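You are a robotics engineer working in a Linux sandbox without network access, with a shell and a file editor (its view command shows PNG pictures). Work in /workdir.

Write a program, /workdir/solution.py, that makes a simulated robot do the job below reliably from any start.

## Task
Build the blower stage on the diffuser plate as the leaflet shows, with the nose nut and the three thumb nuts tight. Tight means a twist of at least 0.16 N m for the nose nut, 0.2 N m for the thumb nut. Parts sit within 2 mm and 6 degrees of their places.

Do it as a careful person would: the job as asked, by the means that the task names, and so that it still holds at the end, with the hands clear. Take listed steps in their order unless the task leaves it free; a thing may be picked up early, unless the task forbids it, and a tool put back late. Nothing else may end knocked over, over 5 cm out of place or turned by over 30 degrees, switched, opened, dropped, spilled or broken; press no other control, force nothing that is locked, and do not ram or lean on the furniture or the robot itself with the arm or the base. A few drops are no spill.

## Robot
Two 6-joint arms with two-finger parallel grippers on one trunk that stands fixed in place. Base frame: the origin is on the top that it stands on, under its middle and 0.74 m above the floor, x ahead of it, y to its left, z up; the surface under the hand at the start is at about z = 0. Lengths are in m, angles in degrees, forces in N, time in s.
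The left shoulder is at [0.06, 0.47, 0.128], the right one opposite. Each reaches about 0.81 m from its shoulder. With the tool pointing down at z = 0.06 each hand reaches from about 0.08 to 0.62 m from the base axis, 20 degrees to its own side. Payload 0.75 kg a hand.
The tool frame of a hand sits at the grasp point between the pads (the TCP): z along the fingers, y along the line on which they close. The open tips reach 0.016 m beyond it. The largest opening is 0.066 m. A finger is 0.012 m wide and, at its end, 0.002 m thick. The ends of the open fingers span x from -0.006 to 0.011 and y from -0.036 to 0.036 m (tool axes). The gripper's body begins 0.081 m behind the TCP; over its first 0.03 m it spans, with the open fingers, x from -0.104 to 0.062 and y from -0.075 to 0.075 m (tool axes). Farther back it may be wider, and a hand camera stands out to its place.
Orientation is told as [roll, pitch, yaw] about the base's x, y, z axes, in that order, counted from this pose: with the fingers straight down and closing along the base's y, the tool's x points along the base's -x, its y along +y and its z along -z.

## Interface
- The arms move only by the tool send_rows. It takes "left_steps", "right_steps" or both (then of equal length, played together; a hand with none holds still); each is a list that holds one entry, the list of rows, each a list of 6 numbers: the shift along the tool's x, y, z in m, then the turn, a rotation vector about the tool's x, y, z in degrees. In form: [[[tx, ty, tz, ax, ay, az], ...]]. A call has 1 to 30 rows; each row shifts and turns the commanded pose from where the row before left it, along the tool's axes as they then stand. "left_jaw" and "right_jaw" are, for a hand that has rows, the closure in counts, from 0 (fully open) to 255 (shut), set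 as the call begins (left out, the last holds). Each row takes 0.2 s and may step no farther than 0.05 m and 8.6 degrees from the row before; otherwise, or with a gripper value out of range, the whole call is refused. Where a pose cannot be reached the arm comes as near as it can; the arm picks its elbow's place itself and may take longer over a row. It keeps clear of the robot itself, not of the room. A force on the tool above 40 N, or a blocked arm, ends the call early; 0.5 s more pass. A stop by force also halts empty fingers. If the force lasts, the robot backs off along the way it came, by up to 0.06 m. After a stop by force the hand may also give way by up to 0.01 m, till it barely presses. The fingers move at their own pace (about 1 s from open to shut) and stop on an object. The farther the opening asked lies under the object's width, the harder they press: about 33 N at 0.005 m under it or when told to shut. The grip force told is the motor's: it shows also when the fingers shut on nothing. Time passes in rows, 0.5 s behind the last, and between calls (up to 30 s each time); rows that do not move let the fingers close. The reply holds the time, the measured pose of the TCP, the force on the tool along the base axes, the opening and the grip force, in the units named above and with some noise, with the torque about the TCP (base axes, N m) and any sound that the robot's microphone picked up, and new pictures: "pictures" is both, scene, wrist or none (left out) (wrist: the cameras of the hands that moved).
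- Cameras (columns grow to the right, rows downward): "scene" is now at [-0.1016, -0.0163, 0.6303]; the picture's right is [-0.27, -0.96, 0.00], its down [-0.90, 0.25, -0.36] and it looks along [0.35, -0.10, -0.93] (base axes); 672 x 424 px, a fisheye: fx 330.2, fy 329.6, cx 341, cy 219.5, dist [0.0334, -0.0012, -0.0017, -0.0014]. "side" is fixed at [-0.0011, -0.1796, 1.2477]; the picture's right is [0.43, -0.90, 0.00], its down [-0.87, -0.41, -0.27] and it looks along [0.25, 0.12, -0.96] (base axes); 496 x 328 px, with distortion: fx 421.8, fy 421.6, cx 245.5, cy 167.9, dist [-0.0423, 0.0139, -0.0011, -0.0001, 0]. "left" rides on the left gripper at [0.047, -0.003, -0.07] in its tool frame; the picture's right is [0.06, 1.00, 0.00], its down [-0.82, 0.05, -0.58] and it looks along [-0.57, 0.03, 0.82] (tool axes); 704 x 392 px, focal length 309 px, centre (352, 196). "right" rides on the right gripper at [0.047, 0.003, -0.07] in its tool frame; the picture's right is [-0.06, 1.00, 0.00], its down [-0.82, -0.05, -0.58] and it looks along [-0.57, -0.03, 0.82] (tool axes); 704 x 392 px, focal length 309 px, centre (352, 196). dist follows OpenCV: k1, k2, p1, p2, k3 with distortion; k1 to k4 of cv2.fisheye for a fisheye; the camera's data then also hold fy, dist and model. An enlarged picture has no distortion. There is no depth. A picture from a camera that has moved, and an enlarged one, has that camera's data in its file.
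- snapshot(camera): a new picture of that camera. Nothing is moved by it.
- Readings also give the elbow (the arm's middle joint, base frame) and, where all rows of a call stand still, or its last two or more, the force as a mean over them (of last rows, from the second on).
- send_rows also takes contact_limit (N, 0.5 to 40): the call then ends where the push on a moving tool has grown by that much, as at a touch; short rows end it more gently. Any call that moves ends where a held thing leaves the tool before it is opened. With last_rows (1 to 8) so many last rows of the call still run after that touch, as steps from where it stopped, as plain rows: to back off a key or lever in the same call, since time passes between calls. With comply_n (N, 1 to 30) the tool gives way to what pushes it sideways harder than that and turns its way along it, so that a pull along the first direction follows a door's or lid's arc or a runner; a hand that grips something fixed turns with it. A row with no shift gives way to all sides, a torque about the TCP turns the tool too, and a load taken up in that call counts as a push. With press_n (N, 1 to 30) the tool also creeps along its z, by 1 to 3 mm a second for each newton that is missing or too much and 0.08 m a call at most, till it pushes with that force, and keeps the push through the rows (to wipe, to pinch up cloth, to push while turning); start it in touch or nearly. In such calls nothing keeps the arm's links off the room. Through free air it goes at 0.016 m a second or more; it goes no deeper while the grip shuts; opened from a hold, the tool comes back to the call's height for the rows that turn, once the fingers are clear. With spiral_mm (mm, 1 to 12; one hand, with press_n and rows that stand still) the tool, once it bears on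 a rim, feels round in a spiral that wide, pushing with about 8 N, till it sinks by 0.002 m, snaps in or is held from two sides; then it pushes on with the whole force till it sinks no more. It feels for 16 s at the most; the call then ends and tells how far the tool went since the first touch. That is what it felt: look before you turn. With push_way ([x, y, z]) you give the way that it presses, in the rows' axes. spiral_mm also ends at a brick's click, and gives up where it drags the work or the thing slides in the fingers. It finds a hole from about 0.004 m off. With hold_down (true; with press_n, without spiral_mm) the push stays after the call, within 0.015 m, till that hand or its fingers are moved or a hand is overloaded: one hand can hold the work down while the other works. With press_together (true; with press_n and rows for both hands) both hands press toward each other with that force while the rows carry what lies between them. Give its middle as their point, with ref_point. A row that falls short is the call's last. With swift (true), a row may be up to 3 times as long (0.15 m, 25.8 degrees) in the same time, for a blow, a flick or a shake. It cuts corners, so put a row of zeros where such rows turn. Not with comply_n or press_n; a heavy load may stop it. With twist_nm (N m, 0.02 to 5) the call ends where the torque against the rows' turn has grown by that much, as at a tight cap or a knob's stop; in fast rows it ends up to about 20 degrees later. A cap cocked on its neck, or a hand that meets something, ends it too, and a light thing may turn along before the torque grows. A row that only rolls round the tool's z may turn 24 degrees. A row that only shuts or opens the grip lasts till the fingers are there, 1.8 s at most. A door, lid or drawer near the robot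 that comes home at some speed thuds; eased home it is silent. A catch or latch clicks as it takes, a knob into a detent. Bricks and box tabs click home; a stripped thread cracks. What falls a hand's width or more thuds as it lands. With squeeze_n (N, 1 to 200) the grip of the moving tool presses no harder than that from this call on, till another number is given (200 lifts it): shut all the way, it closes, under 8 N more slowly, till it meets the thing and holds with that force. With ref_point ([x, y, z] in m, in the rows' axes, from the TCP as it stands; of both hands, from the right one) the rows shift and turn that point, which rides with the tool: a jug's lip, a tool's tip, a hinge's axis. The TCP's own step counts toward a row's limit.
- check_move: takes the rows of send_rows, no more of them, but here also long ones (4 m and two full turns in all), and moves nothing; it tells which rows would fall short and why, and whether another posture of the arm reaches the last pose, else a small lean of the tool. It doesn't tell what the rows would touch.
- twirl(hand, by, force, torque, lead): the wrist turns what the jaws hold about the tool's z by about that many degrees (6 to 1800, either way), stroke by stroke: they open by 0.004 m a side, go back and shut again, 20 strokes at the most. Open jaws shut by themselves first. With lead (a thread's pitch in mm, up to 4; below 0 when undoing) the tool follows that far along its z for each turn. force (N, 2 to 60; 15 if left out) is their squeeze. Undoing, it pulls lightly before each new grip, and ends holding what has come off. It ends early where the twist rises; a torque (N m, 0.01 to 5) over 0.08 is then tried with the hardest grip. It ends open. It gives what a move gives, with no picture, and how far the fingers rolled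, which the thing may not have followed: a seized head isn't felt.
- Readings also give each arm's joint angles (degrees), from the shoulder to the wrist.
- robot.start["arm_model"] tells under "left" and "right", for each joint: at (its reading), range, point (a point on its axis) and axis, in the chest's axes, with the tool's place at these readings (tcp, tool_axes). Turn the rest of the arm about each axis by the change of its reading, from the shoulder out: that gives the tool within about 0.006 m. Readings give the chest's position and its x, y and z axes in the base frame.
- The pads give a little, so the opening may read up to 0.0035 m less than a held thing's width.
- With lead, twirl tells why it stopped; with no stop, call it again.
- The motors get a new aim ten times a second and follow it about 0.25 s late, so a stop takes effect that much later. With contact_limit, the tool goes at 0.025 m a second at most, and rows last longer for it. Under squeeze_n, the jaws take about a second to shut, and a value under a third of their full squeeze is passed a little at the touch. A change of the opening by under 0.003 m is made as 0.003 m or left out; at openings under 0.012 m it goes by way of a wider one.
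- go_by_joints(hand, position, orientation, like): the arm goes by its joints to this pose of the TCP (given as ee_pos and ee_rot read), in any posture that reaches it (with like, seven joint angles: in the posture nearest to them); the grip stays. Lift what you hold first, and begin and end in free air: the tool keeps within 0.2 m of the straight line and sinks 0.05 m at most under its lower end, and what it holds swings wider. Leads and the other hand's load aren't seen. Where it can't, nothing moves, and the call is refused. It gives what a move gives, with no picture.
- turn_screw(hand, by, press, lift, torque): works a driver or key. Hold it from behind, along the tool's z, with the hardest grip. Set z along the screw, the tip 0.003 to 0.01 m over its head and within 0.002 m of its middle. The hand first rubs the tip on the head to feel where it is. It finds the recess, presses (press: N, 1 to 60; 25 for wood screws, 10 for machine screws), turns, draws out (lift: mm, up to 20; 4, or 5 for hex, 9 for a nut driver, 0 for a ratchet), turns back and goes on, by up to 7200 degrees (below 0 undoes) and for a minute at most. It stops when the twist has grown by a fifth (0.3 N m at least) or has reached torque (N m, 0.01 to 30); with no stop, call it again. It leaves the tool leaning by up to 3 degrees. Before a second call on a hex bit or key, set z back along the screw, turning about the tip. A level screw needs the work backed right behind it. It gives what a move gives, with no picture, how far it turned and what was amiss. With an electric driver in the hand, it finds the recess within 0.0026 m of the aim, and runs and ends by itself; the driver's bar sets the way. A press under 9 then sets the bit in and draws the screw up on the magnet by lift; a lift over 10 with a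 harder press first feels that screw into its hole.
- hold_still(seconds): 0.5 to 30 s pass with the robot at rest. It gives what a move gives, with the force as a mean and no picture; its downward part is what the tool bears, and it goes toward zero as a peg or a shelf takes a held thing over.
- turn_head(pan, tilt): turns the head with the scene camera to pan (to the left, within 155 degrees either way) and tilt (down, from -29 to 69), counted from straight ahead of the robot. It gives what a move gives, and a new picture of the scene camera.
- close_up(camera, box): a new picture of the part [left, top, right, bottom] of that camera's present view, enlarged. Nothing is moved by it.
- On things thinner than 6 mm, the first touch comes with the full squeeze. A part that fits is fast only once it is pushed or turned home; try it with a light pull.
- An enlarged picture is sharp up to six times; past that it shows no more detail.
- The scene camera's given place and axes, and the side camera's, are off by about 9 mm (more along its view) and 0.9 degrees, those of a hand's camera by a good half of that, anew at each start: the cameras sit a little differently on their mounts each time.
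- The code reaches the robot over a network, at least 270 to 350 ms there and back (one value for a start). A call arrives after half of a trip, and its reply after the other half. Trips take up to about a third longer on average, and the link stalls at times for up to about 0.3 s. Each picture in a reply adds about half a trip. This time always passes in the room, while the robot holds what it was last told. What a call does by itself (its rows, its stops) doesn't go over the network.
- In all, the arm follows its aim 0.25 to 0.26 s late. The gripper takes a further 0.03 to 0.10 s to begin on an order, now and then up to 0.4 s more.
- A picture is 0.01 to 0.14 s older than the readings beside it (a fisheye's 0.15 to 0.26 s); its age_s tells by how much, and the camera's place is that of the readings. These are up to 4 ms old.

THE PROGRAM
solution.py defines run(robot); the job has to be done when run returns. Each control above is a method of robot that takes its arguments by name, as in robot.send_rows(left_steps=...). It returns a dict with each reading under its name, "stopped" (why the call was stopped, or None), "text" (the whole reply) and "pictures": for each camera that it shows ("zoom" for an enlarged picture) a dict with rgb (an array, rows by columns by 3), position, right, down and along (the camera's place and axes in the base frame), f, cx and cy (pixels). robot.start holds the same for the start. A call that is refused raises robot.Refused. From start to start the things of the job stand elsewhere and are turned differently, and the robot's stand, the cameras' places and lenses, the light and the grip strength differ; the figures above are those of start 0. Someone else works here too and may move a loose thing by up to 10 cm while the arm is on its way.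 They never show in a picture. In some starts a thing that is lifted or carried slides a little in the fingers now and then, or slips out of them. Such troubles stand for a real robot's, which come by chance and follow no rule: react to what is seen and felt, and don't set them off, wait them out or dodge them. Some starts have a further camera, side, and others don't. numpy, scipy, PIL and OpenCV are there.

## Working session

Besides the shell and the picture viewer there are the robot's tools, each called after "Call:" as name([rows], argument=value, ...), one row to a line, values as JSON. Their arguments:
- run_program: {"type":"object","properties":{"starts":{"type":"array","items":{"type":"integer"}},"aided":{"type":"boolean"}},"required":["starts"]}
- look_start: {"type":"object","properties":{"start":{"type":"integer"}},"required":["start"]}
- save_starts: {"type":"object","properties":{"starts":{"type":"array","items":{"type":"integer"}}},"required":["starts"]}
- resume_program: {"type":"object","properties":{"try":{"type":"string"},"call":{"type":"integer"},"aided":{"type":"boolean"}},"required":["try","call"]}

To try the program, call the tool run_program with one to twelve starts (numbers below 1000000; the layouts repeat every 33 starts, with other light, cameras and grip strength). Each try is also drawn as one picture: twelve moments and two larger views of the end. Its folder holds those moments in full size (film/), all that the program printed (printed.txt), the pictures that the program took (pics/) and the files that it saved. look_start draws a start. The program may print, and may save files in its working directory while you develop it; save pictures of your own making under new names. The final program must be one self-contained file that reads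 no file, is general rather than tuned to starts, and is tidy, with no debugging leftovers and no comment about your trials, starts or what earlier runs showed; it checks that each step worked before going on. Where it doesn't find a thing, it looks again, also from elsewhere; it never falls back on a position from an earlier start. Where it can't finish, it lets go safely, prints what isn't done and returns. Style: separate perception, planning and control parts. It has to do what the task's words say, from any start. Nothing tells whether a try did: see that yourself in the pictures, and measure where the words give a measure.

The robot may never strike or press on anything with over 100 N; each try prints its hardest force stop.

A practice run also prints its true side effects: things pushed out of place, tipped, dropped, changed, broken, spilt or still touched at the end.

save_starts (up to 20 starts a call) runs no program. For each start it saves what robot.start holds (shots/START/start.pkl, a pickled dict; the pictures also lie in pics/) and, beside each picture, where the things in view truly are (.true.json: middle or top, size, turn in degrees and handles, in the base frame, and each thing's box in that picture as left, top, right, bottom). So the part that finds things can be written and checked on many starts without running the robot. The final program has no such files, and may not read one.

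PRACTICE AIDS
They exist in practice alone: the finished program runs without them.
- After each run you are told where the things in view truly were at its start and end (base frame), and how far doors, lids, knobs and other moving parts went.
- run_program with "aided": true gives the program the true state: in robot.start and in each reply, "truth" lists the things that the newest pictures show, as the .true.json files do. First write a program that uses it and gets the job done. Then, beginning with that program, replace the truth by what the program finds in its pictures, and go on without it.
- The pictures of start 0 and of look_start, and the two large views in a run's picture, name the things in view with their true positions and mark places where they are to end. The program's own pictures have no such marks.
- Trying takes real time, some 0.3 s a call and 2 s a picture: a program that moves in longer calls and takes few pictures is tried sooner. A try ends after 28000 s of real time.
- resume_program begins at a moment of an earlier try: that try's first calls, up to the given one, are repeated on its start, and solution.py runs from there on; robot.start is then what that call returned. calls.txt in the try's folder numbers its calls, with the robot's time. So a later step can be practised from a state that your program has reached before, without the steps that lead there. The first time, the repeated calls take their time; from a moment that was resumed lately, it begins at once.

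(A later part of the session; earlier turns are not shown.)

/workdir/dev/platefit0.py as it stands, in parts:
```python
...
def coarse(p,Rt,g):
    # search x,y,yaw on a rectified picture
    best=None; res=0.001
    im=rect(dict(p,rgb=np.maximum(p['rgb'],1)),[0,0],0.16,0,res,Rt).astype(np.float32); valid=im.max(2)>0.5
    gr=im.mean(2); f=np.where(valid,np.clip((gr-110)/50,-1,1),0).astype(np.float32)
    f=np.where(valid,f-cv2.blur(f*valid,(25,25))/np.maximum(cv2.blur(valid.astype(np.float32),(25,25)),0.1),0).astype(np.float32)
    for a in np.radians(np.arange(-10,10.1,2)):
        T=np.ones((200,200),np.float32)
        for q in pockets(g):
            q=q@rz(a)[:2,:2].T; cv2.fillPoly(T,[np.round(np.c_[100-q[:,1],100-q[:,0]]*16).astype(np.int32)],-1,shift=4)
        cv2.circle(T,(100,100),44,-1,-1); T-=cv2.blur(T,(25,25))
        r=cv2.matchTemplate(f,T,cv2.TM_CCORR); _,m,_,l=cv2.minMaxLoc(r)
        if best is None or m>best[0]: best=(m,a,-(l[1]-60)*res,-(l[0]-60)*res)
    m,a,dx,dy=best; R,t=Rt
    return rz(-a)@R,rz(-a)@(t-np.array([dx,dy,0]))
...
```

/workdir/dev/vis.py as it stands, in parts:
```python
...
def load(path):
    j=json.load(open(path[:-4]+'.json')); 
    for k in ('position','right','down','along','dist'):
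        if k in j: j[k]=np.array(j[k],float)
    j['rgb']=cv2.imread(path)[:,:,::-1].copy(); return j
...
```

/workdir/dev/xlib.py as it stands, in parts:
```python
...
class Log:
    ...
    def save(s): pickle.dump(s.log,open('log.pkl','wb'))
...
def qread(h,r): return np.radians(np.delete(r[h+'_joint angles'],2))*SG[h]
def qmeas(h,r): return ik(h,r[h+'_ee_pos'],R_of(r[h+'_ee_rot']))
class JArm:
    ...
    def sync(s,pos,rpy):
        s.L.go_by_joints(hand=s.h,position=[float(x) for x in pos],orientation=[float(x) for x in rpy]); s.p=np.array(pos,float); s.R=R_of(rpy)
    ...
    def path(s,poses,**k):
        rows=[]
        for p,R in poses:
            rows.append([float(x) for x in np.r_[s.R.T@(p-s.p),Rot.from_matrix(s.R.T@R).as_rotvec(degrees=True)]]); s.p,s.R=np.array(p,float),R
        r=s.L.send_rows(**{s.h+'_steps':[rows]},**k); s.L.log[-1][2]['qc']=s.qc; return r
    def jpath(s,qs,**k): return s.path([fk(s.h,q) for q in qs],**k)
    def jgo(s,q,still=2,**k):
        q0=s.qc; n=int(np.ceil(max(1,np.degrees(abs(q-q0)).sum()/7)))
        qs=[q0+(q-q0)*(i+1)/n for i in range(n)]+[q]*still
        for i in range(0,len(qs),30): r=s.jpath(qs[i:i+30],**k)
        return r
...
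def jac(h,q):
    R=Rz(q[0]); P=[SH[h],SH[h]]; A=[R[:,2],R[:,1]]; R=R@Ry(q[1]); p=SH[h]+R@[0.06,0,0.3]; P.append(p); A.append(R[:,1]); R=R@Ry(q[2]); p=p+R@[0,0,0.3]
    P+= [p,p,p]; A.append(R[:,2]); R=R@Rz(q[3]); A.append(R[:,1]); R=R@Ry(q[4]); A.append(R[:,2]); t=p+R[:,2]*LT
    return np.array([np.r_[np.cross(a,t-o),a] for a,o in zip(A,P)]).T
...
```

View /workdir/v/a.png

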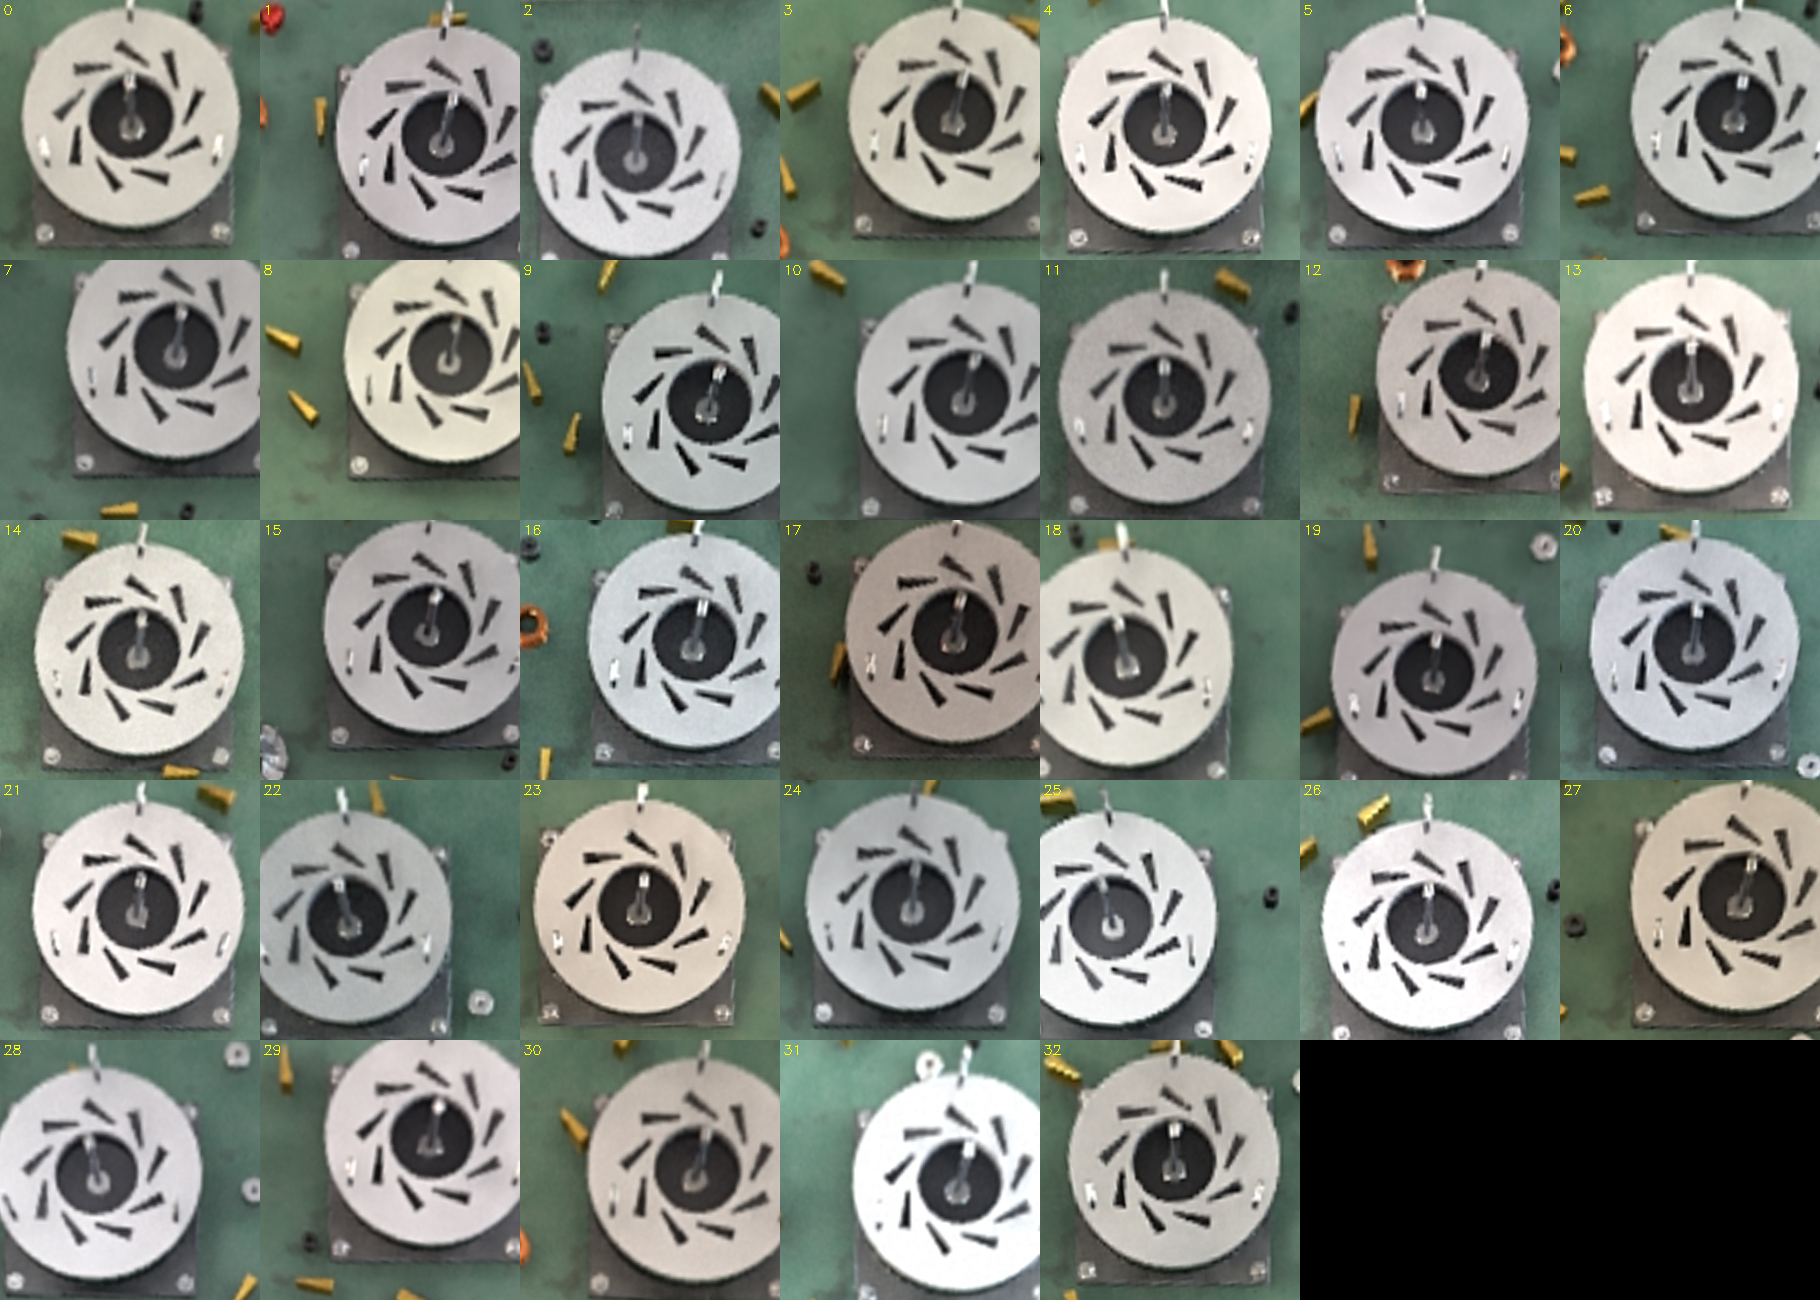

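```bash
cd /workdir; sed -i 's/\[0,0\],0.16,0,res/[0,0],HALF,0,res/; s/(l\[1\]-60)/(l[1]-(HALF*1000-100))/; s/(l\[0\]-60)/(l[0]-(HALF*1000-100))/; s/^G0=/HALF=0.25\nG0=/' dev/platefit0.py; python3 dev/an4.py | sed 's/np.float64//g' | cut -d' ' -f1-22 | sort -k2,4 | cut -c1-130; python3 - <<'EOF'
import json,numpy as np,pickle
P=pickle.load(open('/workdir/dev/plates.pkl','rb'))
SH=np.array([[0.06,0.47],[0.06,-0.47]])
import cv2
im=np.full((800,1500,3),255,np.uint8)
def px(p): return (int(750-p[1]*1000),int(700-p[0]*1000))
for s in SH:
    cv2.circle(im,px(s),590,(200,200,200),1); cv2.circle(im,px(s),100,(0,0,0),1)
col={'vane':(0,160,220),'collar':(0,0,0),'seal':(0,80,255),'impeller':(150,150,150),'shroud':(255,0,0),'sleeve':(200,0,200),'nut':(0,0,255)}
md=[];mp=[]
for s in range(33):
    T=json.load(open(f'/workdir/shots/{s}/pics/000_scene.true.json'))['things']
    cv2.circle(im,px(P[s][0]),106,(0,200,0),1)
    for t in T:
        cv2.circle(im,px(t['centre']),4,col[t['name'].split()[-1]],-1)
        d=np.array(t['centre'][:2])-P[s][0][:2]; mp.append((round(abs(d).max(),3),round(np.hypot(*d),3),t['name'][-6:],s))
        for u in T:
            if u is not t: md.append((round(float(np.hypot(*(np.array(t['centre'])-u['centre'])[:2])),3),t['name'][-6:],u['name'][-6:],s))
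cv2.imwrite('/workdir/v/a.png',im)
print(sorted(md)[:30:2]); print([(float(a),float(b),c,d) for a,b,c,d in sorted(mp)[:15]])
EOF
```

```text
{'rc': 60.35254545454546, 'ac': -1.8, 'dirn': 55.55, 'L': 38.728545454545454, 'w1': 12.845272727272727, 'w0': 4.6543636363636365, 
23 [ 0.259 -0.05   0.05 ] -0.7 0.26 centre L,R [(0.557), (0.465)] studs [[0.597, 0.511], [0.465, 0.524], [0.619, 0.372]] [-0.4
9 [ 0.26  -0.099  0.05 ] -0.6 0.23 centre L,R [(0.603), (0.422)] studs [[0.641, 0.472], [0.511, 0.478], [0.666, 0.329]] [-0.1
14 [ 0.26 -0.05  0.05] -0.4 0.23 centre L,R [(0.557), (0.465)] studs [[0.597, 0.512], [0.465, 0.524], [0.619, 0.373]] [0.8 0.5 0.6
21 [ 0.261 -0.05   0.05 ] -0.6 0.26 centre L,R [(0.557), (0.466)] studs [[0.598, 0.512], [0.465, 0.525], [0.619, 0.374]] [
27 [ 0.309 -0.099  0.05 ] -0.7 0.19 centre L,R [(0.621), (0.447)] studs [[0.665, 0.504], [0.529, 0.496], [0.68, 0.354]] [-0.4 
19 [ 0.31  -0.049  0.05 ] -0.5 0.27 centre L,R [(0.576), (0.49)] studs [[0.623, 0.542], [0.483, 0.542], [0.632, 0.397]] [
24 [ 0.31  -0.049  0.05 ] -0.6 0.19 centre L,R [(0.577), (0.489)] studs [[0.623, 0.542], [0.484, 0.542], [0.633, 0.396]] [0.4
12 [ 0.31  -0.099  0.05 ] -0.6 0.26 centre L,R [(0.622), (0.448)] studs [[0.665, 0.505], [0.529, 0.496], [0.68, 0.355]] [
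15 [ 0.31  -0.099  0.05 ] -0.3 0.18 centre L,R [(0.622), (0.447)] studs [[0.665, 0.505], [0.53, 0.496], [0.681, 0.355]] [-0.2
6 [ 0.31  -0.099  0.05 ] -0.5 0.25 centre L,R [(0.621), (0.448)] studs [[0.665, 0.505], [0.529, 0.496], [0.68, 0.355]] [-0.
20 [ 0.31 -0.05  0.05] -0.5 0.23 centre L,R [(0.577), (0.489)] studs [[0.624, 0.542], [0.485, 0.541], [0.634, 0.396]] [0.9 0.1 0.
29 [ 0.31 -0.1   0.05] -0.5 0.27 centre L,R [(0.623), (0.447)] studs [[0.666, 0.504], [0.53, 0.495], [0.681, 0.354]] [-0.2 
26 [ 0.311 -0.     0.05 ] -0.9 0.22 centre L,R [(0.533), (0.532)] studs [[0.583, 0.581], [0.44, 0.588], [0.586,
1 [ 0.311 -0.099  0.05 ] -0.6 0.2 centre L,R [(0.622), (0.448)] studs [[0.666, 0.505], [0.529, 0.496], [0.68, 0.355]] [ 0.4
7 [ 0.311 -0.099  0.05 ] -0.4 0.23 centre L,R [(0.622), (0.448)] studs [[0.666, 0.505], [0.53, 0.496], [0.681, 0.355]] [ 0.
8 [ 0.311 -0.099  0.05 ] -0.6 0.21 centre L,R [(0.622), (0.448)] studs [[0.666, 0.505], [0.529, 0.496], [0.68, 0.355]] [ 0.7
10 [ 0.311 -0.1    0.05 ] -0.4 0.24 centre L,R [(0.623), (0.447)] studs [[0.666, 0.505], [0.53, 0.495], [0.681, 0.354]]
16 [ 0.311 -0.1    0.05 ] -0.6 0.25 centre L,R [(0.622), (0.447)] studs [[0.666, 0.504], [0.53, 0.496], [0.681, 0.354]]
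17 [ 0.311 -0.1    0.05 ] -0.4 0.2 centre L,R [(0.623), (0.447)] studs [[0.666, 0.505], [0.53, 0.495], [0.681, 0.354]]
3 [ 0.311 -0.1    0.05 ] -0.6 0.25 centre L,R [(0.623), (0.447)] studs [[0.667, 0.505], [0.53, 0.496], [0.681, 0.355]]
30 [ 0.311 -0.1    0.05 ] -0.6 0.26 centre L,R [(0.623), (0.447)] studs [[0.667, 0.505], [0.53, 0.496], [0.681, 0.355]]
31 [ 0.311 -0.1    0.05 ] -0.6 0.33 centre L,R [(0.623), (0.447)] studs [[0.667, 0.505], [0.53, 0.496], [0.681, 0.355]]
2 [ 0.312 -0.048  0.05 ] -0.3 0.22 centre L,R [(0.576), (0.491)] studs [[0.623, 0.544], [0.483, 0.543], [0.632, 0.398]] [-0.8 -0.9
32 [0.309 0.    0.05 ] -0.4 0.26 centre L,R [(0.532), (0.532)] studs [[0.582, 0.581], [0.439, 0.587], [0.586, 0.439]] [0.5
5 [0.31  0.001 0.05 ] -0.4 0.19 centre L,R [(0.532), (0.534)] studs [[0.582, 0.583], [0.439, 0.589], [0.585, 0.441]] [-0.3  0.3
25 [0.31  0.101 0.05 ] -0.4 0.19 centre L,R [(0.446), (0.623)] studs [[0.504, 0.665], [0.353, 0.683], [0.493, 0.53]] [-0.3 -0.3 -0
22 [0.31 0.1  0.05] -0.4 0.25 centre L,R [(0.446), (0.623)] studs [[0.505, 0.665], [0.354, 0.683], [0.494, 0.531]] [ 0.8 -0.2 -0.
0 [0.311 0.    0.05 ] -0.5 0.28 centre L,R [(0.533), (0.533)] studs [[0.583, 0.582], [0.44, 0.588], [0.586, 0.44]] [
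4 [0.311 0.    0.05 ] -0.6 0.24 centre L,R [(0.532), (0.533)] studs [[0.583, 0.582], [0.439, 0.588], [0.586, 0.44]] [-0.3
11 [0.311 0.001 0.05 ] -0.7 0.3 centre L,R [(0.532), (0.534)] studs [[0.583, 0.582], [0.439, 0.589], [0.586, 0.441]] [-0.4 -0.2  0
13 [0.311 0.001 0.05 ] -0.5 0.31 centre L,R [(0.532), (0.534)] studs [[0.582, 0.583], [0.439, 0.589], [0.585, 0.441]] [ 0.1  0.3
18 [0.311 0.101 0.05 ] -1.0 0.31 centre L,R [(0.446), (0.624)] studs [[0.506, 0.666], [0.354, 0.684], [0.492, 0.532]] [ 0.3 -0.7 
28 [0.311 0.102 0.05 ] -0.5 0.2 centre L,R [(0.446), (0.624)] studs [[0.505, 0.666], [0.353, 0.684], [0.493, 0.532]] [ 0.7 -0.2 
[(0.04, 'r vane', 'r vane', 20), (0.043, 'r vane', 'r vane', 13), (0.044, 'collar', 'sleeve', 24), (0.044, 'r vane', 'r vane', 24), (0.044, 'sleeve', 'sleeve', 21), (0.045, 'r vane', 'r vane', 15), (0.046, 'collar', 'sleeve', 22), (0.046, 'sleeve', 'sleeve', 13), (0.046, 'sleeve', 'sleeve', 25), (0.047, 'r vane', 'r vane', 25), (0.048, 'r vane', 'r vane', 5), (0.048, 'r vane', 'sleeve', 29), (0.049, 'h seal', 'sleeve', 12), (0.049, 'r vane', 'sleeve', 10), (0.049, 'sleeve', 'r vane', 4)]
[(0.112, 0.122, 'r vane', 14), (0.116, 0.139, 'r vane', 3), (0.116, 0.158, 'r vane', 25), (0.117, 0.118, 'r vane', 17), (0.118, 0.165, 'r vane', 32), (0.12, 0.126, 'r vane', 5), (0.121, 0.128, 'r vane', 1), (0.122, 0.124, 'r vane', 28), (0.122, 0.128, 'r vane', 25), (0.122, 0.137, 'r vane', 30), (0.122, 0.152, 'sleeve', 15), (0.122, 0.163, 'r vane', 22), (0.125, 0.152, 'sleeve', 29), (0.128, 0.131, 'r vane', 19), (0.128, 0.149, 'sleeve', 31)]
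```

View /workdir/v/a.png

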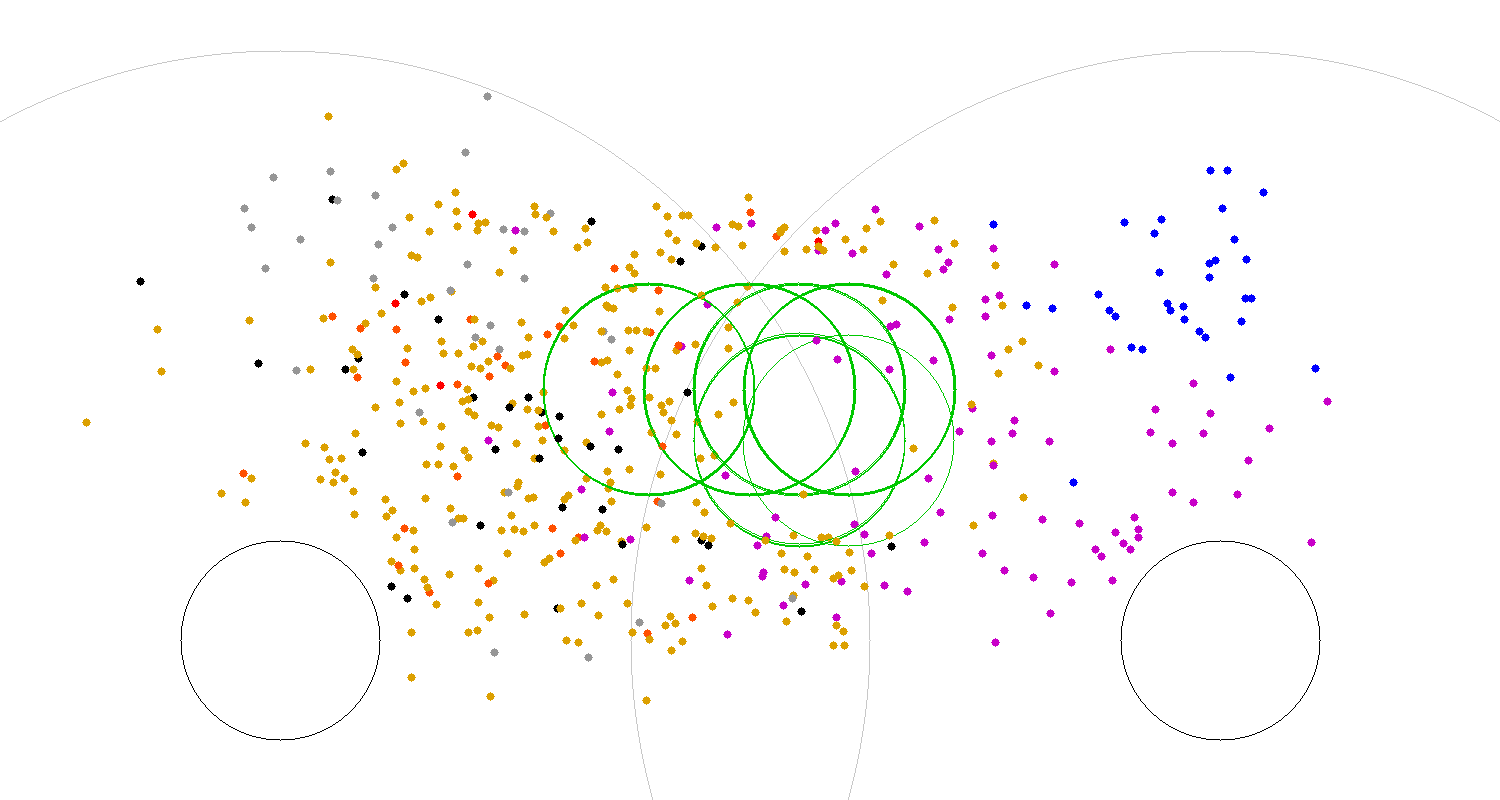

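```bash
cd /workdir
cat > dev/e3.py <<'EOF'
def run(robot):
    L=Log(robot)
    try: main(L)
    finally: L.save()
def main(L):
    a=JArm(L,'right'); a.sync([0.29,-0.05,0.15],[0,0,20])
    for j,pre,st in ((0,1,0.025),(1,4,0.03),(2,3,0.04),(3,2,0.05),(4,2,0.05)):
        for sg in (-1,1):
            q=a.qc; q[j]+=np.radians(pre*sg); a.jgo(q,still=1)
            for i in range(14):
                q[j]+=np.radians(st*sg); a.jgo(q,still=0); L.log[-1][2]['tag']=(j,sg,i)
EOF
cat dev/xlib.py dev/e3.py > solution.py
```

```text
(no output)
```

Call:
run_program(starts=[0,1])

```text
start 0: the program ran to its end; ended at 156 s after 151 calls; force stops 0; side effects: none; picture: runs/007_start0/film.png
truly, at the start (base frame, m): diffuser vane middle [0.275, 0.259, 0.011], turned 97.0 degrees; diffuser vane middle [0.163, -0.071, 0.011], turned 149.0 degrees; diffuser vane middle [0.205, 0.182, 0.011], turned 92.0 degrees; diffuser vane middle [0.257, 0.445, 0.011], turned -103.0 degrees; diffuser vane middle [0.059, 0.068, 0.011], turned -85.0 degrees; diffuser vane middle [0.218, 0.232, 0.011], turned -6.0 degrees; diffuser vane middle [0.209, 0.397, 0.011], turned 137.0 degrees; diffuser vane middle [0.436, -0.143, 0.011], turned -77.0 degrees; diffuser vane middle [0.086, 0.226, 0.011], turned -164.0 degrees; shaft collar middle [0.102, 0.343, 0.005], turned -175.0 degrees; labyrinth seal middle [0.381, 0.28, 0.006], turned 106.0 degrees; stage impeller middle [0.505, 0.375, 0.023], turned 130.0 degrees; inlet shroud middle [0.397, -0.417, 0.023], turned -137.0 degrees; spacer sleeve middle [0.158, -0.174, 0.008], turned 70.0 degrees; spacer sleeve middle [0.087, -0.3, 0.008], turned -27.0 degrees; spacer sleeve middle [0.45, -0.068, 0.008],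 turned -170.0 degrees
truly, at the end (base frame, m): diffuser vane middle [0.275, 0.259, 0.011], turned 97.0 degrees; diffuser vane middle [0.163, -0.071, 0.011], turned 149.0 degrees; diffuser vane middle [0.205, 0.182, 0.011], turned 92.0 degrees; diffuser vane middle [0.257, 0.445, 0.011], turned -103.0 degrees; diffuser vane middle [0.059, 0.068, 0.011], turned -85.0 degrees; diffuser vane middle [0.218, 0.232, 0.011], turned -6.0 degrees; diffuser vane middle [0.209, 0.397, 0.011], turned 137.0 degrees; diffuser vane middle [0.436, -0.143, 0.011], turned -77.0 degrees; diffuser vane middle [0.086, 0.226, 0.011], turned -164.0 degrees; shaft collar middle [0.102, 0.343, 0.005], turned -175.0 degrees; labyrinth seal middle [0.381, 0.28, 0.006], turned 106.0 degrees; stage impeller middle [0.505, 0.375, 0.023], turned 130.0 degrees; inlet shroud middle [0.397, -0.417, 0.023], turned -137.0 degrees; spacer sleeve middle [0.158, -0.174, 0.008], turned 70.0 degrees; spacer sleeve middle [0.087, -0.3, 0.008], turned -27.0 degrees; spacer sleeve middle [0.45, -0.068, 0.008], turned -170.0 degrees

start 1: the program ran to its end; ended at 157 s after 151 calls; force stops 0; side effects: none; picture: runs/007_start1/film.png
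truly, at the start (base frame, m): diffuser vane middle [0.159, 0.129, 0.011], turned 115.0 degrees; diffuser vane middle [0.39, 0.185, 0.011], turned 157.0 degrees; diffuser vane middle [0.203, -0.273, 0.011], turned -135.0 degrees; diffuser vane middle [0.335, -0.288, 0.011], turned 170.0 degrees; diffuser vane middle [0.139, 0.359, 0.011], turned 85.0 degrees; diffuser vane middle [0.451, -0.113, 0.011], turned 93.0 degrees; diffuser vane middle [0.253, 0.426, 0.011], turned 24.0 degrees; diffuser vane middle [0.097, 0.123, 0.011], turned -132.0 degrees; diffuser vane middle [0.352, 0.022, 0.011], turned -1.0 degrees; shaft collar middle [0.193, 0.188, 0.005], turned 50.0 degrees; labyrinth seal middle [0.368, 0.1, 0.006], turned 41.0 degrees; stage impeller middle [0.436, 0.283, 0.023], turned -126.0 degrees; inlet shroud middle [0.441, -0.496, 0.023], turned 102.0 degrees; spacer sleeve middle [0.151, -0.38, 0.008], turned -77.0 degrees; spacer sleeve middle [0.268, -0.4, 0.008], turned -30.0 degrees; spacer sleeve middle [0.384, -0.235, 0.008], turned -124.0 degrees
truly, at the end (base frame, m): diffuser vane middle [0.159, 0.129, 0.011], turned 115.0 degrees; diffuser vane middle [0.39, 0.185, 0.011], turned 157.0 degrees; diffuser vane middle [0.203, -0.273, 0.011], turned -135.0 degrees; diffuser vane middle [0.335, -0.288, 0.011], turned 170.0 degrees; diffuser vane middle [0.139, 0.359, 0.011], turned 85.0 degrees; diffuser vane middle [0.451, -0.113, 0.011], turned 93.0 degrees; diffuser vane middle [0.253, 0.426, 0.011], turned 24.0 degrees; diffuser vane middle [0.097, 0.123, 0.011], turned -132.0 degrees; diffuser vane middle [0.352, 0.022, 0.011], turned -1.0 degrees; shaft collar middle [0.193, 0.188, 0.005], turned 50.0 degrees; labyrinth seal middle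 [0.368, 0.1, 0.006], turned 41.0 degrees; stage impeller middle [0.436, 0.283, 0.023], turned -126.0 degrees; inlet shroud middle [0.441, -0.496, 0.023], turned 102.0 degrees; spacer sleeve middle [0.151, -0.38, 0.008], turned -77.0 degrees; spacer sleeve middle [0.268, -0.4, 0.008], turned -30.0 degrees; spacer sleeve middle [0.384, -0.235, 0.008], turned -124.0 degrees
```

```bash
cd /workdir; ls -d runs/* | tail -2; python3 - <<'EOF'
import sys,glob; sys.path.insert(0,'/workdir/dev')
from xlib import *
np.set_printoptions(precision=2,suppress=True,linewidth=220)
for d in sorted(glob.glob('/workdir/runs/*'))[-2:]:
    log=pickle.load(open(d+'/log.pkl','rb'))
    for j in range(5):
        for sg in(-1,1):
            rs=[r for n,a,r in log if r.get('tag',(9,9))[:2]==(j,sg)]
            q0=qmeas('right',rs[0]); J=jac('right',q0)[:3,j]
            dq=np.degrees([(np.array(r['right_ee_pos'])-rs[0]['right_ee_pos'])@J/(J@J) for r in rs])
            print(j,sg,'err0 %.2f'%np.degrees(qread('right',rs[0])-rs[0]['qc'])[j],dq, 'cmd %.2f'%np.degrees(rs[-1]['qc']-rs[0]['qc'])[j])
EOF
```

```text
runs/007_start0
runs/007_start1
0 -1 err0 0.13 [ 0.   -0.11 -0.12 -0.13 -0.14 -0.14 -0.14 -0.28 -0.28 -0.3  -0.3  -0.32 -0.32 -0.39] cmd -0.32
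0 1 err0 -0.27 [0.   0.02 0.07 0.08 0.1  0.11 0.18 0.2  0.21 0.23 0.34 0.35 0.36 0.37] cmd 0.32
1 -1 err0 2.72 [ 0.   -0.03 -0.08 -0.14 -0.19 -0.24 -0.29 -0.35 -0.41 -0.47 -0.56 -0.6  -0.65 -0.69] cmd -0.39
1 1 err0 0.08 [0.   0.06 0.09 0.52 0.51 0.51 0.64 0.64 0.64 0.66 0.69 0.71 0.74 0.77] cmd 0.39
2 -1 err0 0.79 [ 0.   -0.03 -0.18 -0.24 -0.27 -0.3  -0.53 -0.57 -0.76 -0.71 -0.68 -0.65 -0.63 -0.63] cmd -0.52
2 1 err0 0.17 [0.   0.03 0.09 0.13 0.19 0.2  0.33 0.37 0.44 0.53 0.57 0.61 0.64 0.68] cmd 0.52
3 -1 err0 0.45 [ 0.   -0.03 -0.03 -0.46 -0.64 -0.62 -0.62 -0.6  -0.55 -0.62 -0.62 -0.62 -0.64 -0.64] cmd -0.65
3 1 err0 -0.15 [0.   0.03 0.04 0.05 0.09 0.11 0.15 0.45 0.47 0.51 0.51 0.53 0.55 0.55] cmd 0.65
4 -1 err0 0.31 [ 0.    0.   -0.04 -0.04 -0.22 -0.21 -0.21 -0.22 -0.42 -0.42 -0.42 -0.44 -0.46 -0.46] cmd -0.65
4 1 err0 -0.29 [0.   0.04 0.06 0.1  0.12 0.15 0.48 0.49 0.49 0.5  0.53 0.55 0.57 0.59] cmd 0.65
0 -1 err0 0.03 [ 0.   -0.01 -0.02 -0.03 -0.04 -0.01 -0.01 -0.05 -0.06 -0.1  -0.1  -0.12 -0.15 -0.17] cmd -0.32
0 1 err0 -0.07 [0.   0.02 0.   0.01 0.02 0.02 0.08 0.23 0.24 0.24 0.26 0.25 0.26 0.26] cmd 0.32
1 -1 err0 2.82 [ 0.   -0.11 -0.16 -0.31 -0.34 -0.37 -0.38 -0.42 -0.58 -0.61 -0.62 -0.65 -0.69 -0.72] cmd -0.39
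1 1 err0 0.38 [0.   0.01 0.04 0.06 0.19 0.22 0.26 0.27 0.29 0.32 0.33 0.43 0.47 0.51] cmd 0.39
2 -1 err0 0.79 [ 0.   -0.15 -0.22 -0.31 -0.35 -0.37 -0.37 -0.38 -0.39 -0.41 -0.43 -0.46 -0.5  -0.53] cmd -0.52
2 1 err0 0.77 [0.   0.01 0.01 0.04 0.04 0.04 0.05 0.05 0.03 0.08 0.1  0.11 0.16 0.22] cmd 0.52
3 -1 err0 0.25 [ 0.   -0.01  0.   -0.01 -0.39 -0.28 -0.26 -0.26 -0.26 -0.26 -0.26 -0.26 -0.26 -0.43] cmd -0.65
3 1 err0 -0.05 [0.   0.   0.01 0.01 0.01 0.05 0.05 0.06 0.06 0.35 0.32 0.32 0.35 0.35] cmd 0.65
4 -1 err0 0.31 [ 0.   -0.03 -0.23 -0.4  -0.37 -0.33 -0.33 -0.61 -0.64 -0.69 -0.66 -0.66 -0.66 -0.66] cmd -0.65
4 1 err0 -0.09 [ 0.   -0.02 -0.01 -0.01  0.    0.27  0.24  0.19  0.17  0.17  0.41  0.41  0.38  0.38] cmd 0.65
```

```bash
cd /workdir; cat > dev/e4.py <<'EOF'
def run(robot):
    L=Log(robot)
    try: main(L)
    finally: L.save()
def main(L):
    a=JArm(L,'right'); a.sync([0.29,-0.05,0.15],[0,0,20]); q0=a.qc
    back=np.radians([-1,-3.5,-2.5,1.5,2,1.5])
    for n in (1,3,6):
        for i in range(6):
            a.jpath([q0+back]*3+[q0+back*(1-(k+1)/n) for k in range(n)]); L.log[-1][2]['tag']=('rep',n,i)
    mid=np.radians([0,1.3,0.5,0,0,0])
    for j,amps in ((0,(0.15,0.2,0.25,0.3,0.4)),(2,(0.5,0.65,0.8,0.95,1.1)),(3,(0.25,0.35,0.45,0.55,0.7)),(4,(0.25,0.35,0.45,0.55,0.7))):
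        for amp in amps:
            for sg in (1,1,-1,-1):
                qm=a.q-mid; q=qm.copy(); q[j]+=np.radians(amp*sg)
                before=L.last['right_ee_pos']
                a.jpath([qm,q,qm]); L.log[-1][2]['tag']=('pulse',j,amp,sg); L.log[-1][2]['before']=before
EOF
cat dev/xlib.py dev/e4.py > solution.py
```

```text
(no output)
```

Call:
run_program(starts=[0,1])

```text
start 0: the program ran to its end; ended at 153 s after 99 calls; force stops 0; side effects: none; picture: runs/008_start0/film.png
truly, at the start (base frame, m): diffuser vane middle [0.275, 0.259, 0.011], turned 97.0 degrees; diffuser vane middle [0.163, -0.071, 0.011], turned 149.0 degrees; diffuser vane middle [0.205, 0.182, 0.011], turned 92.0 degrees; diffuser vane middle [0.257, 0.445, 0.011], turned -103.0 degrees; diffuser vane middle [0.059, 0.068, 0.011], turned -85.0 degrees; diffuser vane middle [0.218, 0.232, 0.011], turned -6.0 degrees; diffuser vane middle [0.209, 0.397, 0.011], turned 137.0 degrees; diffuser vane middle [0.436, -0.143, 0.011], turned -77.0 degrees; diffuser vane middle [0.086, 0.226, 0.011], turned -164.0 degrees; shaft collar middle [0.102, 0.343, 0.005], turned -175.0 degrees; labyrinth seal middle [0.381, 0.28, 0.006], turned 106.0 degrees; stage impeller middle [0.505, 0.375, 0.023], turned 130.0 degrees; inlet shroud middle [0.397, -0.417, 0.023], turned -137.0 degrees; spacer sleeve middle [0.158, -0.174, 0.008], turned 70.0 degrees; spacer sleeve middle [0.087, -0.3, 0.008], turned -27.0 degrees; spacer sleeve middle [0.45, -0.068, 0.008], turned -170.0 degrees
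truly, at the end (base frame, m): diffuser vane middle [0.275, 0.259, 0.011], turned 97.0 degrees; diffuser vane middle [0.163, -0.071, 0.011], turned 149.0 degrees; diffuser vane middle [0.205, 0.182, 0.011], turned 92.0 degrees; diffuser vane middle [0.257, 0.445, 0.011], turned -103.0 degrees; diffuser vane middle [0.059, 0.068, 0.011], turned -85.0 degrees; diffuser vane middle [0.218, 0.232, 0.011], turned -6.0 degrees; diffuser vane middle [0.209, 0.397, 0.011], turned 137.0 degrees; diffuser vane middle [0.436, -0.143, 0.011], turned -77.0 degrees; diffuser vane middle [0.086, 0.226, 0.011], turned -164.0 degrees; shaft collar middle [0.102, 0.343, 0.005], turned -175.0 degrees; labyrinth seal middle [0.381, 0.28, 0.006], turned 106.0 degrees; stage impeller middle [0.505, 0.375, 0.023], turned 130.0 degrees; inlet shroud middle [0.397, -0.417, 0.023], turned -137.0 degrees; spacer sleeve middle [0.158, -0.174, 0.008], turned 70.0 degrees; spacer sleeve middle [0.087, -0.3, 0.008], turned -27.0 degrees; nose nut middle [0.316, 0.308, 0.011], turned -64.0 degrees

start 1: the program ran to its end; ended at 154 s after 99 calls; force stops 0; side effects: none; picture: runs/008_start1/film.png
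truly, at the start (base frame, m): diffuser vane middle [0.159, 0.129, 0.011], turned 115.0 degrees; diffuser vane middle [0.39, 0.185, 0.011], turned 157.0 degrees; diffuser vane middle [0.203, -0.273, 0.011], turned -135.0 degrees; diffuser vane middle [0.335, -0.288, 0.011], turned 170.0 degrees; diffuser vane middle [0.139, 0.359, 0.011], turned 85.0 degrees; diffuser vane middle [0.451, -0.113, 0.011], turned 93.0 degrees; diffuser vane middle [0.253, 0.426, 0.011], turned 24.0 degrees; diffuser vane middle [0.097, 0.123, 0.011], turned -132.0 degrees; diffuser vane middle [0.352, 0.022, 0.011], turned -1.0 degrees; shaft collar middle [0.193, 0.188, 0.005], turned 50.0 degrees; labyrinth seal middle [0.368, 0.1, 0.006], turned 41.0 degrees; stage impeller middle [0.436, 0.283, 0.023], turned -126.0 degrees; inlet shroud middle [0.441, -0.496, 0.023], turned 102.0 degrees; spacer sleeve middle [0.151, -0.38, 0.008], turned -77.0 degrees; spacer sleeve middle [0.268, -0.4, 0.008], turned -30.0 degrees; spacer sleeve middle [0.384, -0.235, 0.008], turned -124.0 degrees
truly, at the end (base frame, m): diffuser vane middle [0.159, 0.129, 0.011], turned 115.0 degrees; diffuser vane middle [0.39, 0.185, 0.011], turned 157.0 degrees; diffuser vane middle [0.203, -0.273, 0.011], turned -135.0 degrees; diffuser vane middle [0.335, -0.288, 0.011], turned 170.0 degrees; diffuser vane middle [0.139, 0.359, 0.011], turned 85.0 degrees; diffuser vane middle [0.451, -0.113, 0.011], turned 93.0 degrees; diffuser vane middle [0.253, 0.426, 0.011], turned 24.0 degrees; diffuser vane middle [0.097, 0.123, 0.011], turned -132.0 degrees; diffuser vane middle [0.352, 0.022, 0.011], turned -1.0 degrees; shaft collar middle [0.193, 0.188, 0.005], turned 50.0 degrees; labyrinth seal middle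 [0.368, 0.1, 0.006], turned 41.0 degrees; stage impeller middle [0.436, 0.283, 0.023], turned -126.0 degrees; inlet shroud middle [0.441, -0.496, 0.023], turned 102.0 degrees; spacer sleeve middle [0.151, -0.38, 0.008], turned -77.0 degrees; spacer sleeve middle [0.268, -0.4, 0.008], turned -30.0 degrees; spacer sleeve middle [0.384, -0.235, 0.008], turned -124.0 degrees
```

```bash
cd /workdir; ls -ld --time-style=full-iso runs/008*/log.pkl; python3 - <<'EOF'
import sys,glob; sys.path.insert(0,'/workdir/dev')
from xlib import *
np.set_printoptions(precision=2,suppress=True,linewidth=220)
for d in sorted(glob.glob('/workdir/runs/*'))[-2:]:
    log=pickle.load(open(d+'/log.pkl','rb'))
    for n in (1,3,6):
        rs=[r for _,a,r in log if r.get('tag',(9,9))[:2]==('rep',n)][1:]
        P=np.array([r['right_ee_pos'] for r in rs])*1000; Q=np.degrees([qread('right',r)-r['qc'] for r in rs])
        print(n,P.mean(0),'sd',P.std(0),'q',Q.mean(0),Q.std(0))
    for j in (0,2,3,4):
        rs=[r for _,a,r in log if r.get('tag',(9,9))[:2]==('pulse',j)]
        J=jac('right',qmeas('right',rs[0]))[:3,j]; J/=np.linalg.norm(J)
        print(j,[r['tag'][2] for r in rs[::4]],np.array([(np.array(r['right_ee_pos'])-r['before'])@J*1000*r['tag'][3] for r in rs]).reshape(-1,4).round(1).tolist())
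EOF
```

```text
-rw-r--r-- 1 agent agent 222897 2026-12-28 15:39:45.880338207 +0000 runs/008_start0/log.pkl
-rw-r--r-- 1 agent agent 223289 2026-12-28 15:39:49.165117636 +0000 runs/008_start1/log.pkl
1 [290.16 -50.9  149.22] sd [0.55 0.19 0.58] q [-0.15  0.21 -0.05  0.26  0.22  0.21] [0.05 0.04 0.09 0.1  0.12 0.09]
3 [289.66 -50.72 149.1 ] sd [0.17 0.37 0.35] q [-0.09  0.21 -0.01  0.26  0.16  0.25] [0.   0.1  0.16 0.05 0.14 0.05]
6 [289.5  -50.34 149.16] sd [0.35 0.27 0.47] q [-0.07  0.23 -0.07  0.22  0.1   0.35] [0.07 0.08 0.07 0.12 0.14 0.16]
0 [0.15, 0.2, 0.25, 0.3, 0.4] [[0.4, 0.0, -0.1, -0.1], [0.8, 0.0, -0.1, -0.1], [0.7, 0.4, -0.2, 0.0], [0.7, 0.6, -0.0, -0.2], [1.4, 0.9, -0.0, 0.1]]
2 [0.5, 0.65, 0.8, 0.95, 1.1] [[0.5, 0.6, 0.6, 0.3], [0.7, 1.8, 0.9, 1.0], [2.1, 0.2, 0.7, 0.8], [0.2, 0.3, 1.3, 0.2], [1.0, 1.4, 2.1, 3.0]]
3 [0.25, 0.35, 0.45, 0.55, 0.7] [[0.1, 0.1, -0.0, -0.1], [0.1, 0.1, -0.0, 0.2], [0.4, 0.5, -0.0, -0.0], [0.3, 0.6, 1.0, 0.6], [0.9, 1.0, 1.2, 1.1]]
4 [0.25, 0.35, 0.45, 0.55, 0.7] [[0.1, 0.0, 1.0, 0.5], [0.1, 0.0, 1.0, 0.8], [0.1, -0.0, 1.0, 0.0], [0.0, 0.0, 0.8, 1.0], [-0.3, 0.1, 1.2, 1.5]]
1 [289.1  -52.16 149.38] sd [1.27 0.7  0.67] q [-0.11 -0.17  0.49  0.2   0.02  0.23] [0.13 0.16 0.4  0.06 0.23 0.18]
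3 [289.54 -51.32 148.24] sd [0.84 0.19 0.85] q [-0.13  0.19  0.11  0.22  0.16  0.15] [0.1  0.17 0.22 0.07 0.19 0.15]
6 [290.24 -50.48 148.58] sd [0.45 0.43 0.27] q [-0.17  0.33 -0.13  0.26  0.18  0.09] [0.04 0.05 0.07 0.08 0.12 0.07]
0 [0.15, 0.2, 0.25, 0.3, 0.4] [[0.3, 0.2, -0.1, -0.1], [1.2, 1.2, 0.0, -0.1], [1.5, 1.4, -0.0, -0.1], [1.5, 1.7, -0.3, -0.5], [2.7, 2.9, -0.1, 0.5]]
2 [0.5, 0.65, 0.8, 0.95, 1.1] [[-0.6, -0.5, 0.6, 0.4], [2.9, -1.3, 0.8, 1.0], [1.5, 1.9, 1.1, 1.4], [2.0, 2.0, 1.9, 1.0], [1.8, 2.1, 0.7, 0.2]]
3 [0.25, 0.35, 0.45, 0.55, 0.7] [[1.7, 2.8, -1.8, -0.8], [1.8, 1.9, -1.1, -1.1], [1.0, 0.9, -1.7, -1.2], [0.5, 1.4, -0.0, -0.4], [1.4, 0.9, 0.2, 0.3]]
4 [0.25, 0.35, 0.45, 0.55, 0.7] [[0.3, -0.2, 0.4, 0.9], [0.0, 0.2, 1.3, 0.6], [0.3, 0.1, 1.2, 1.2], [0.1, -0.1, 1.2, 0.1], [0.4, 0.3, 1.2, 1.4]]
```

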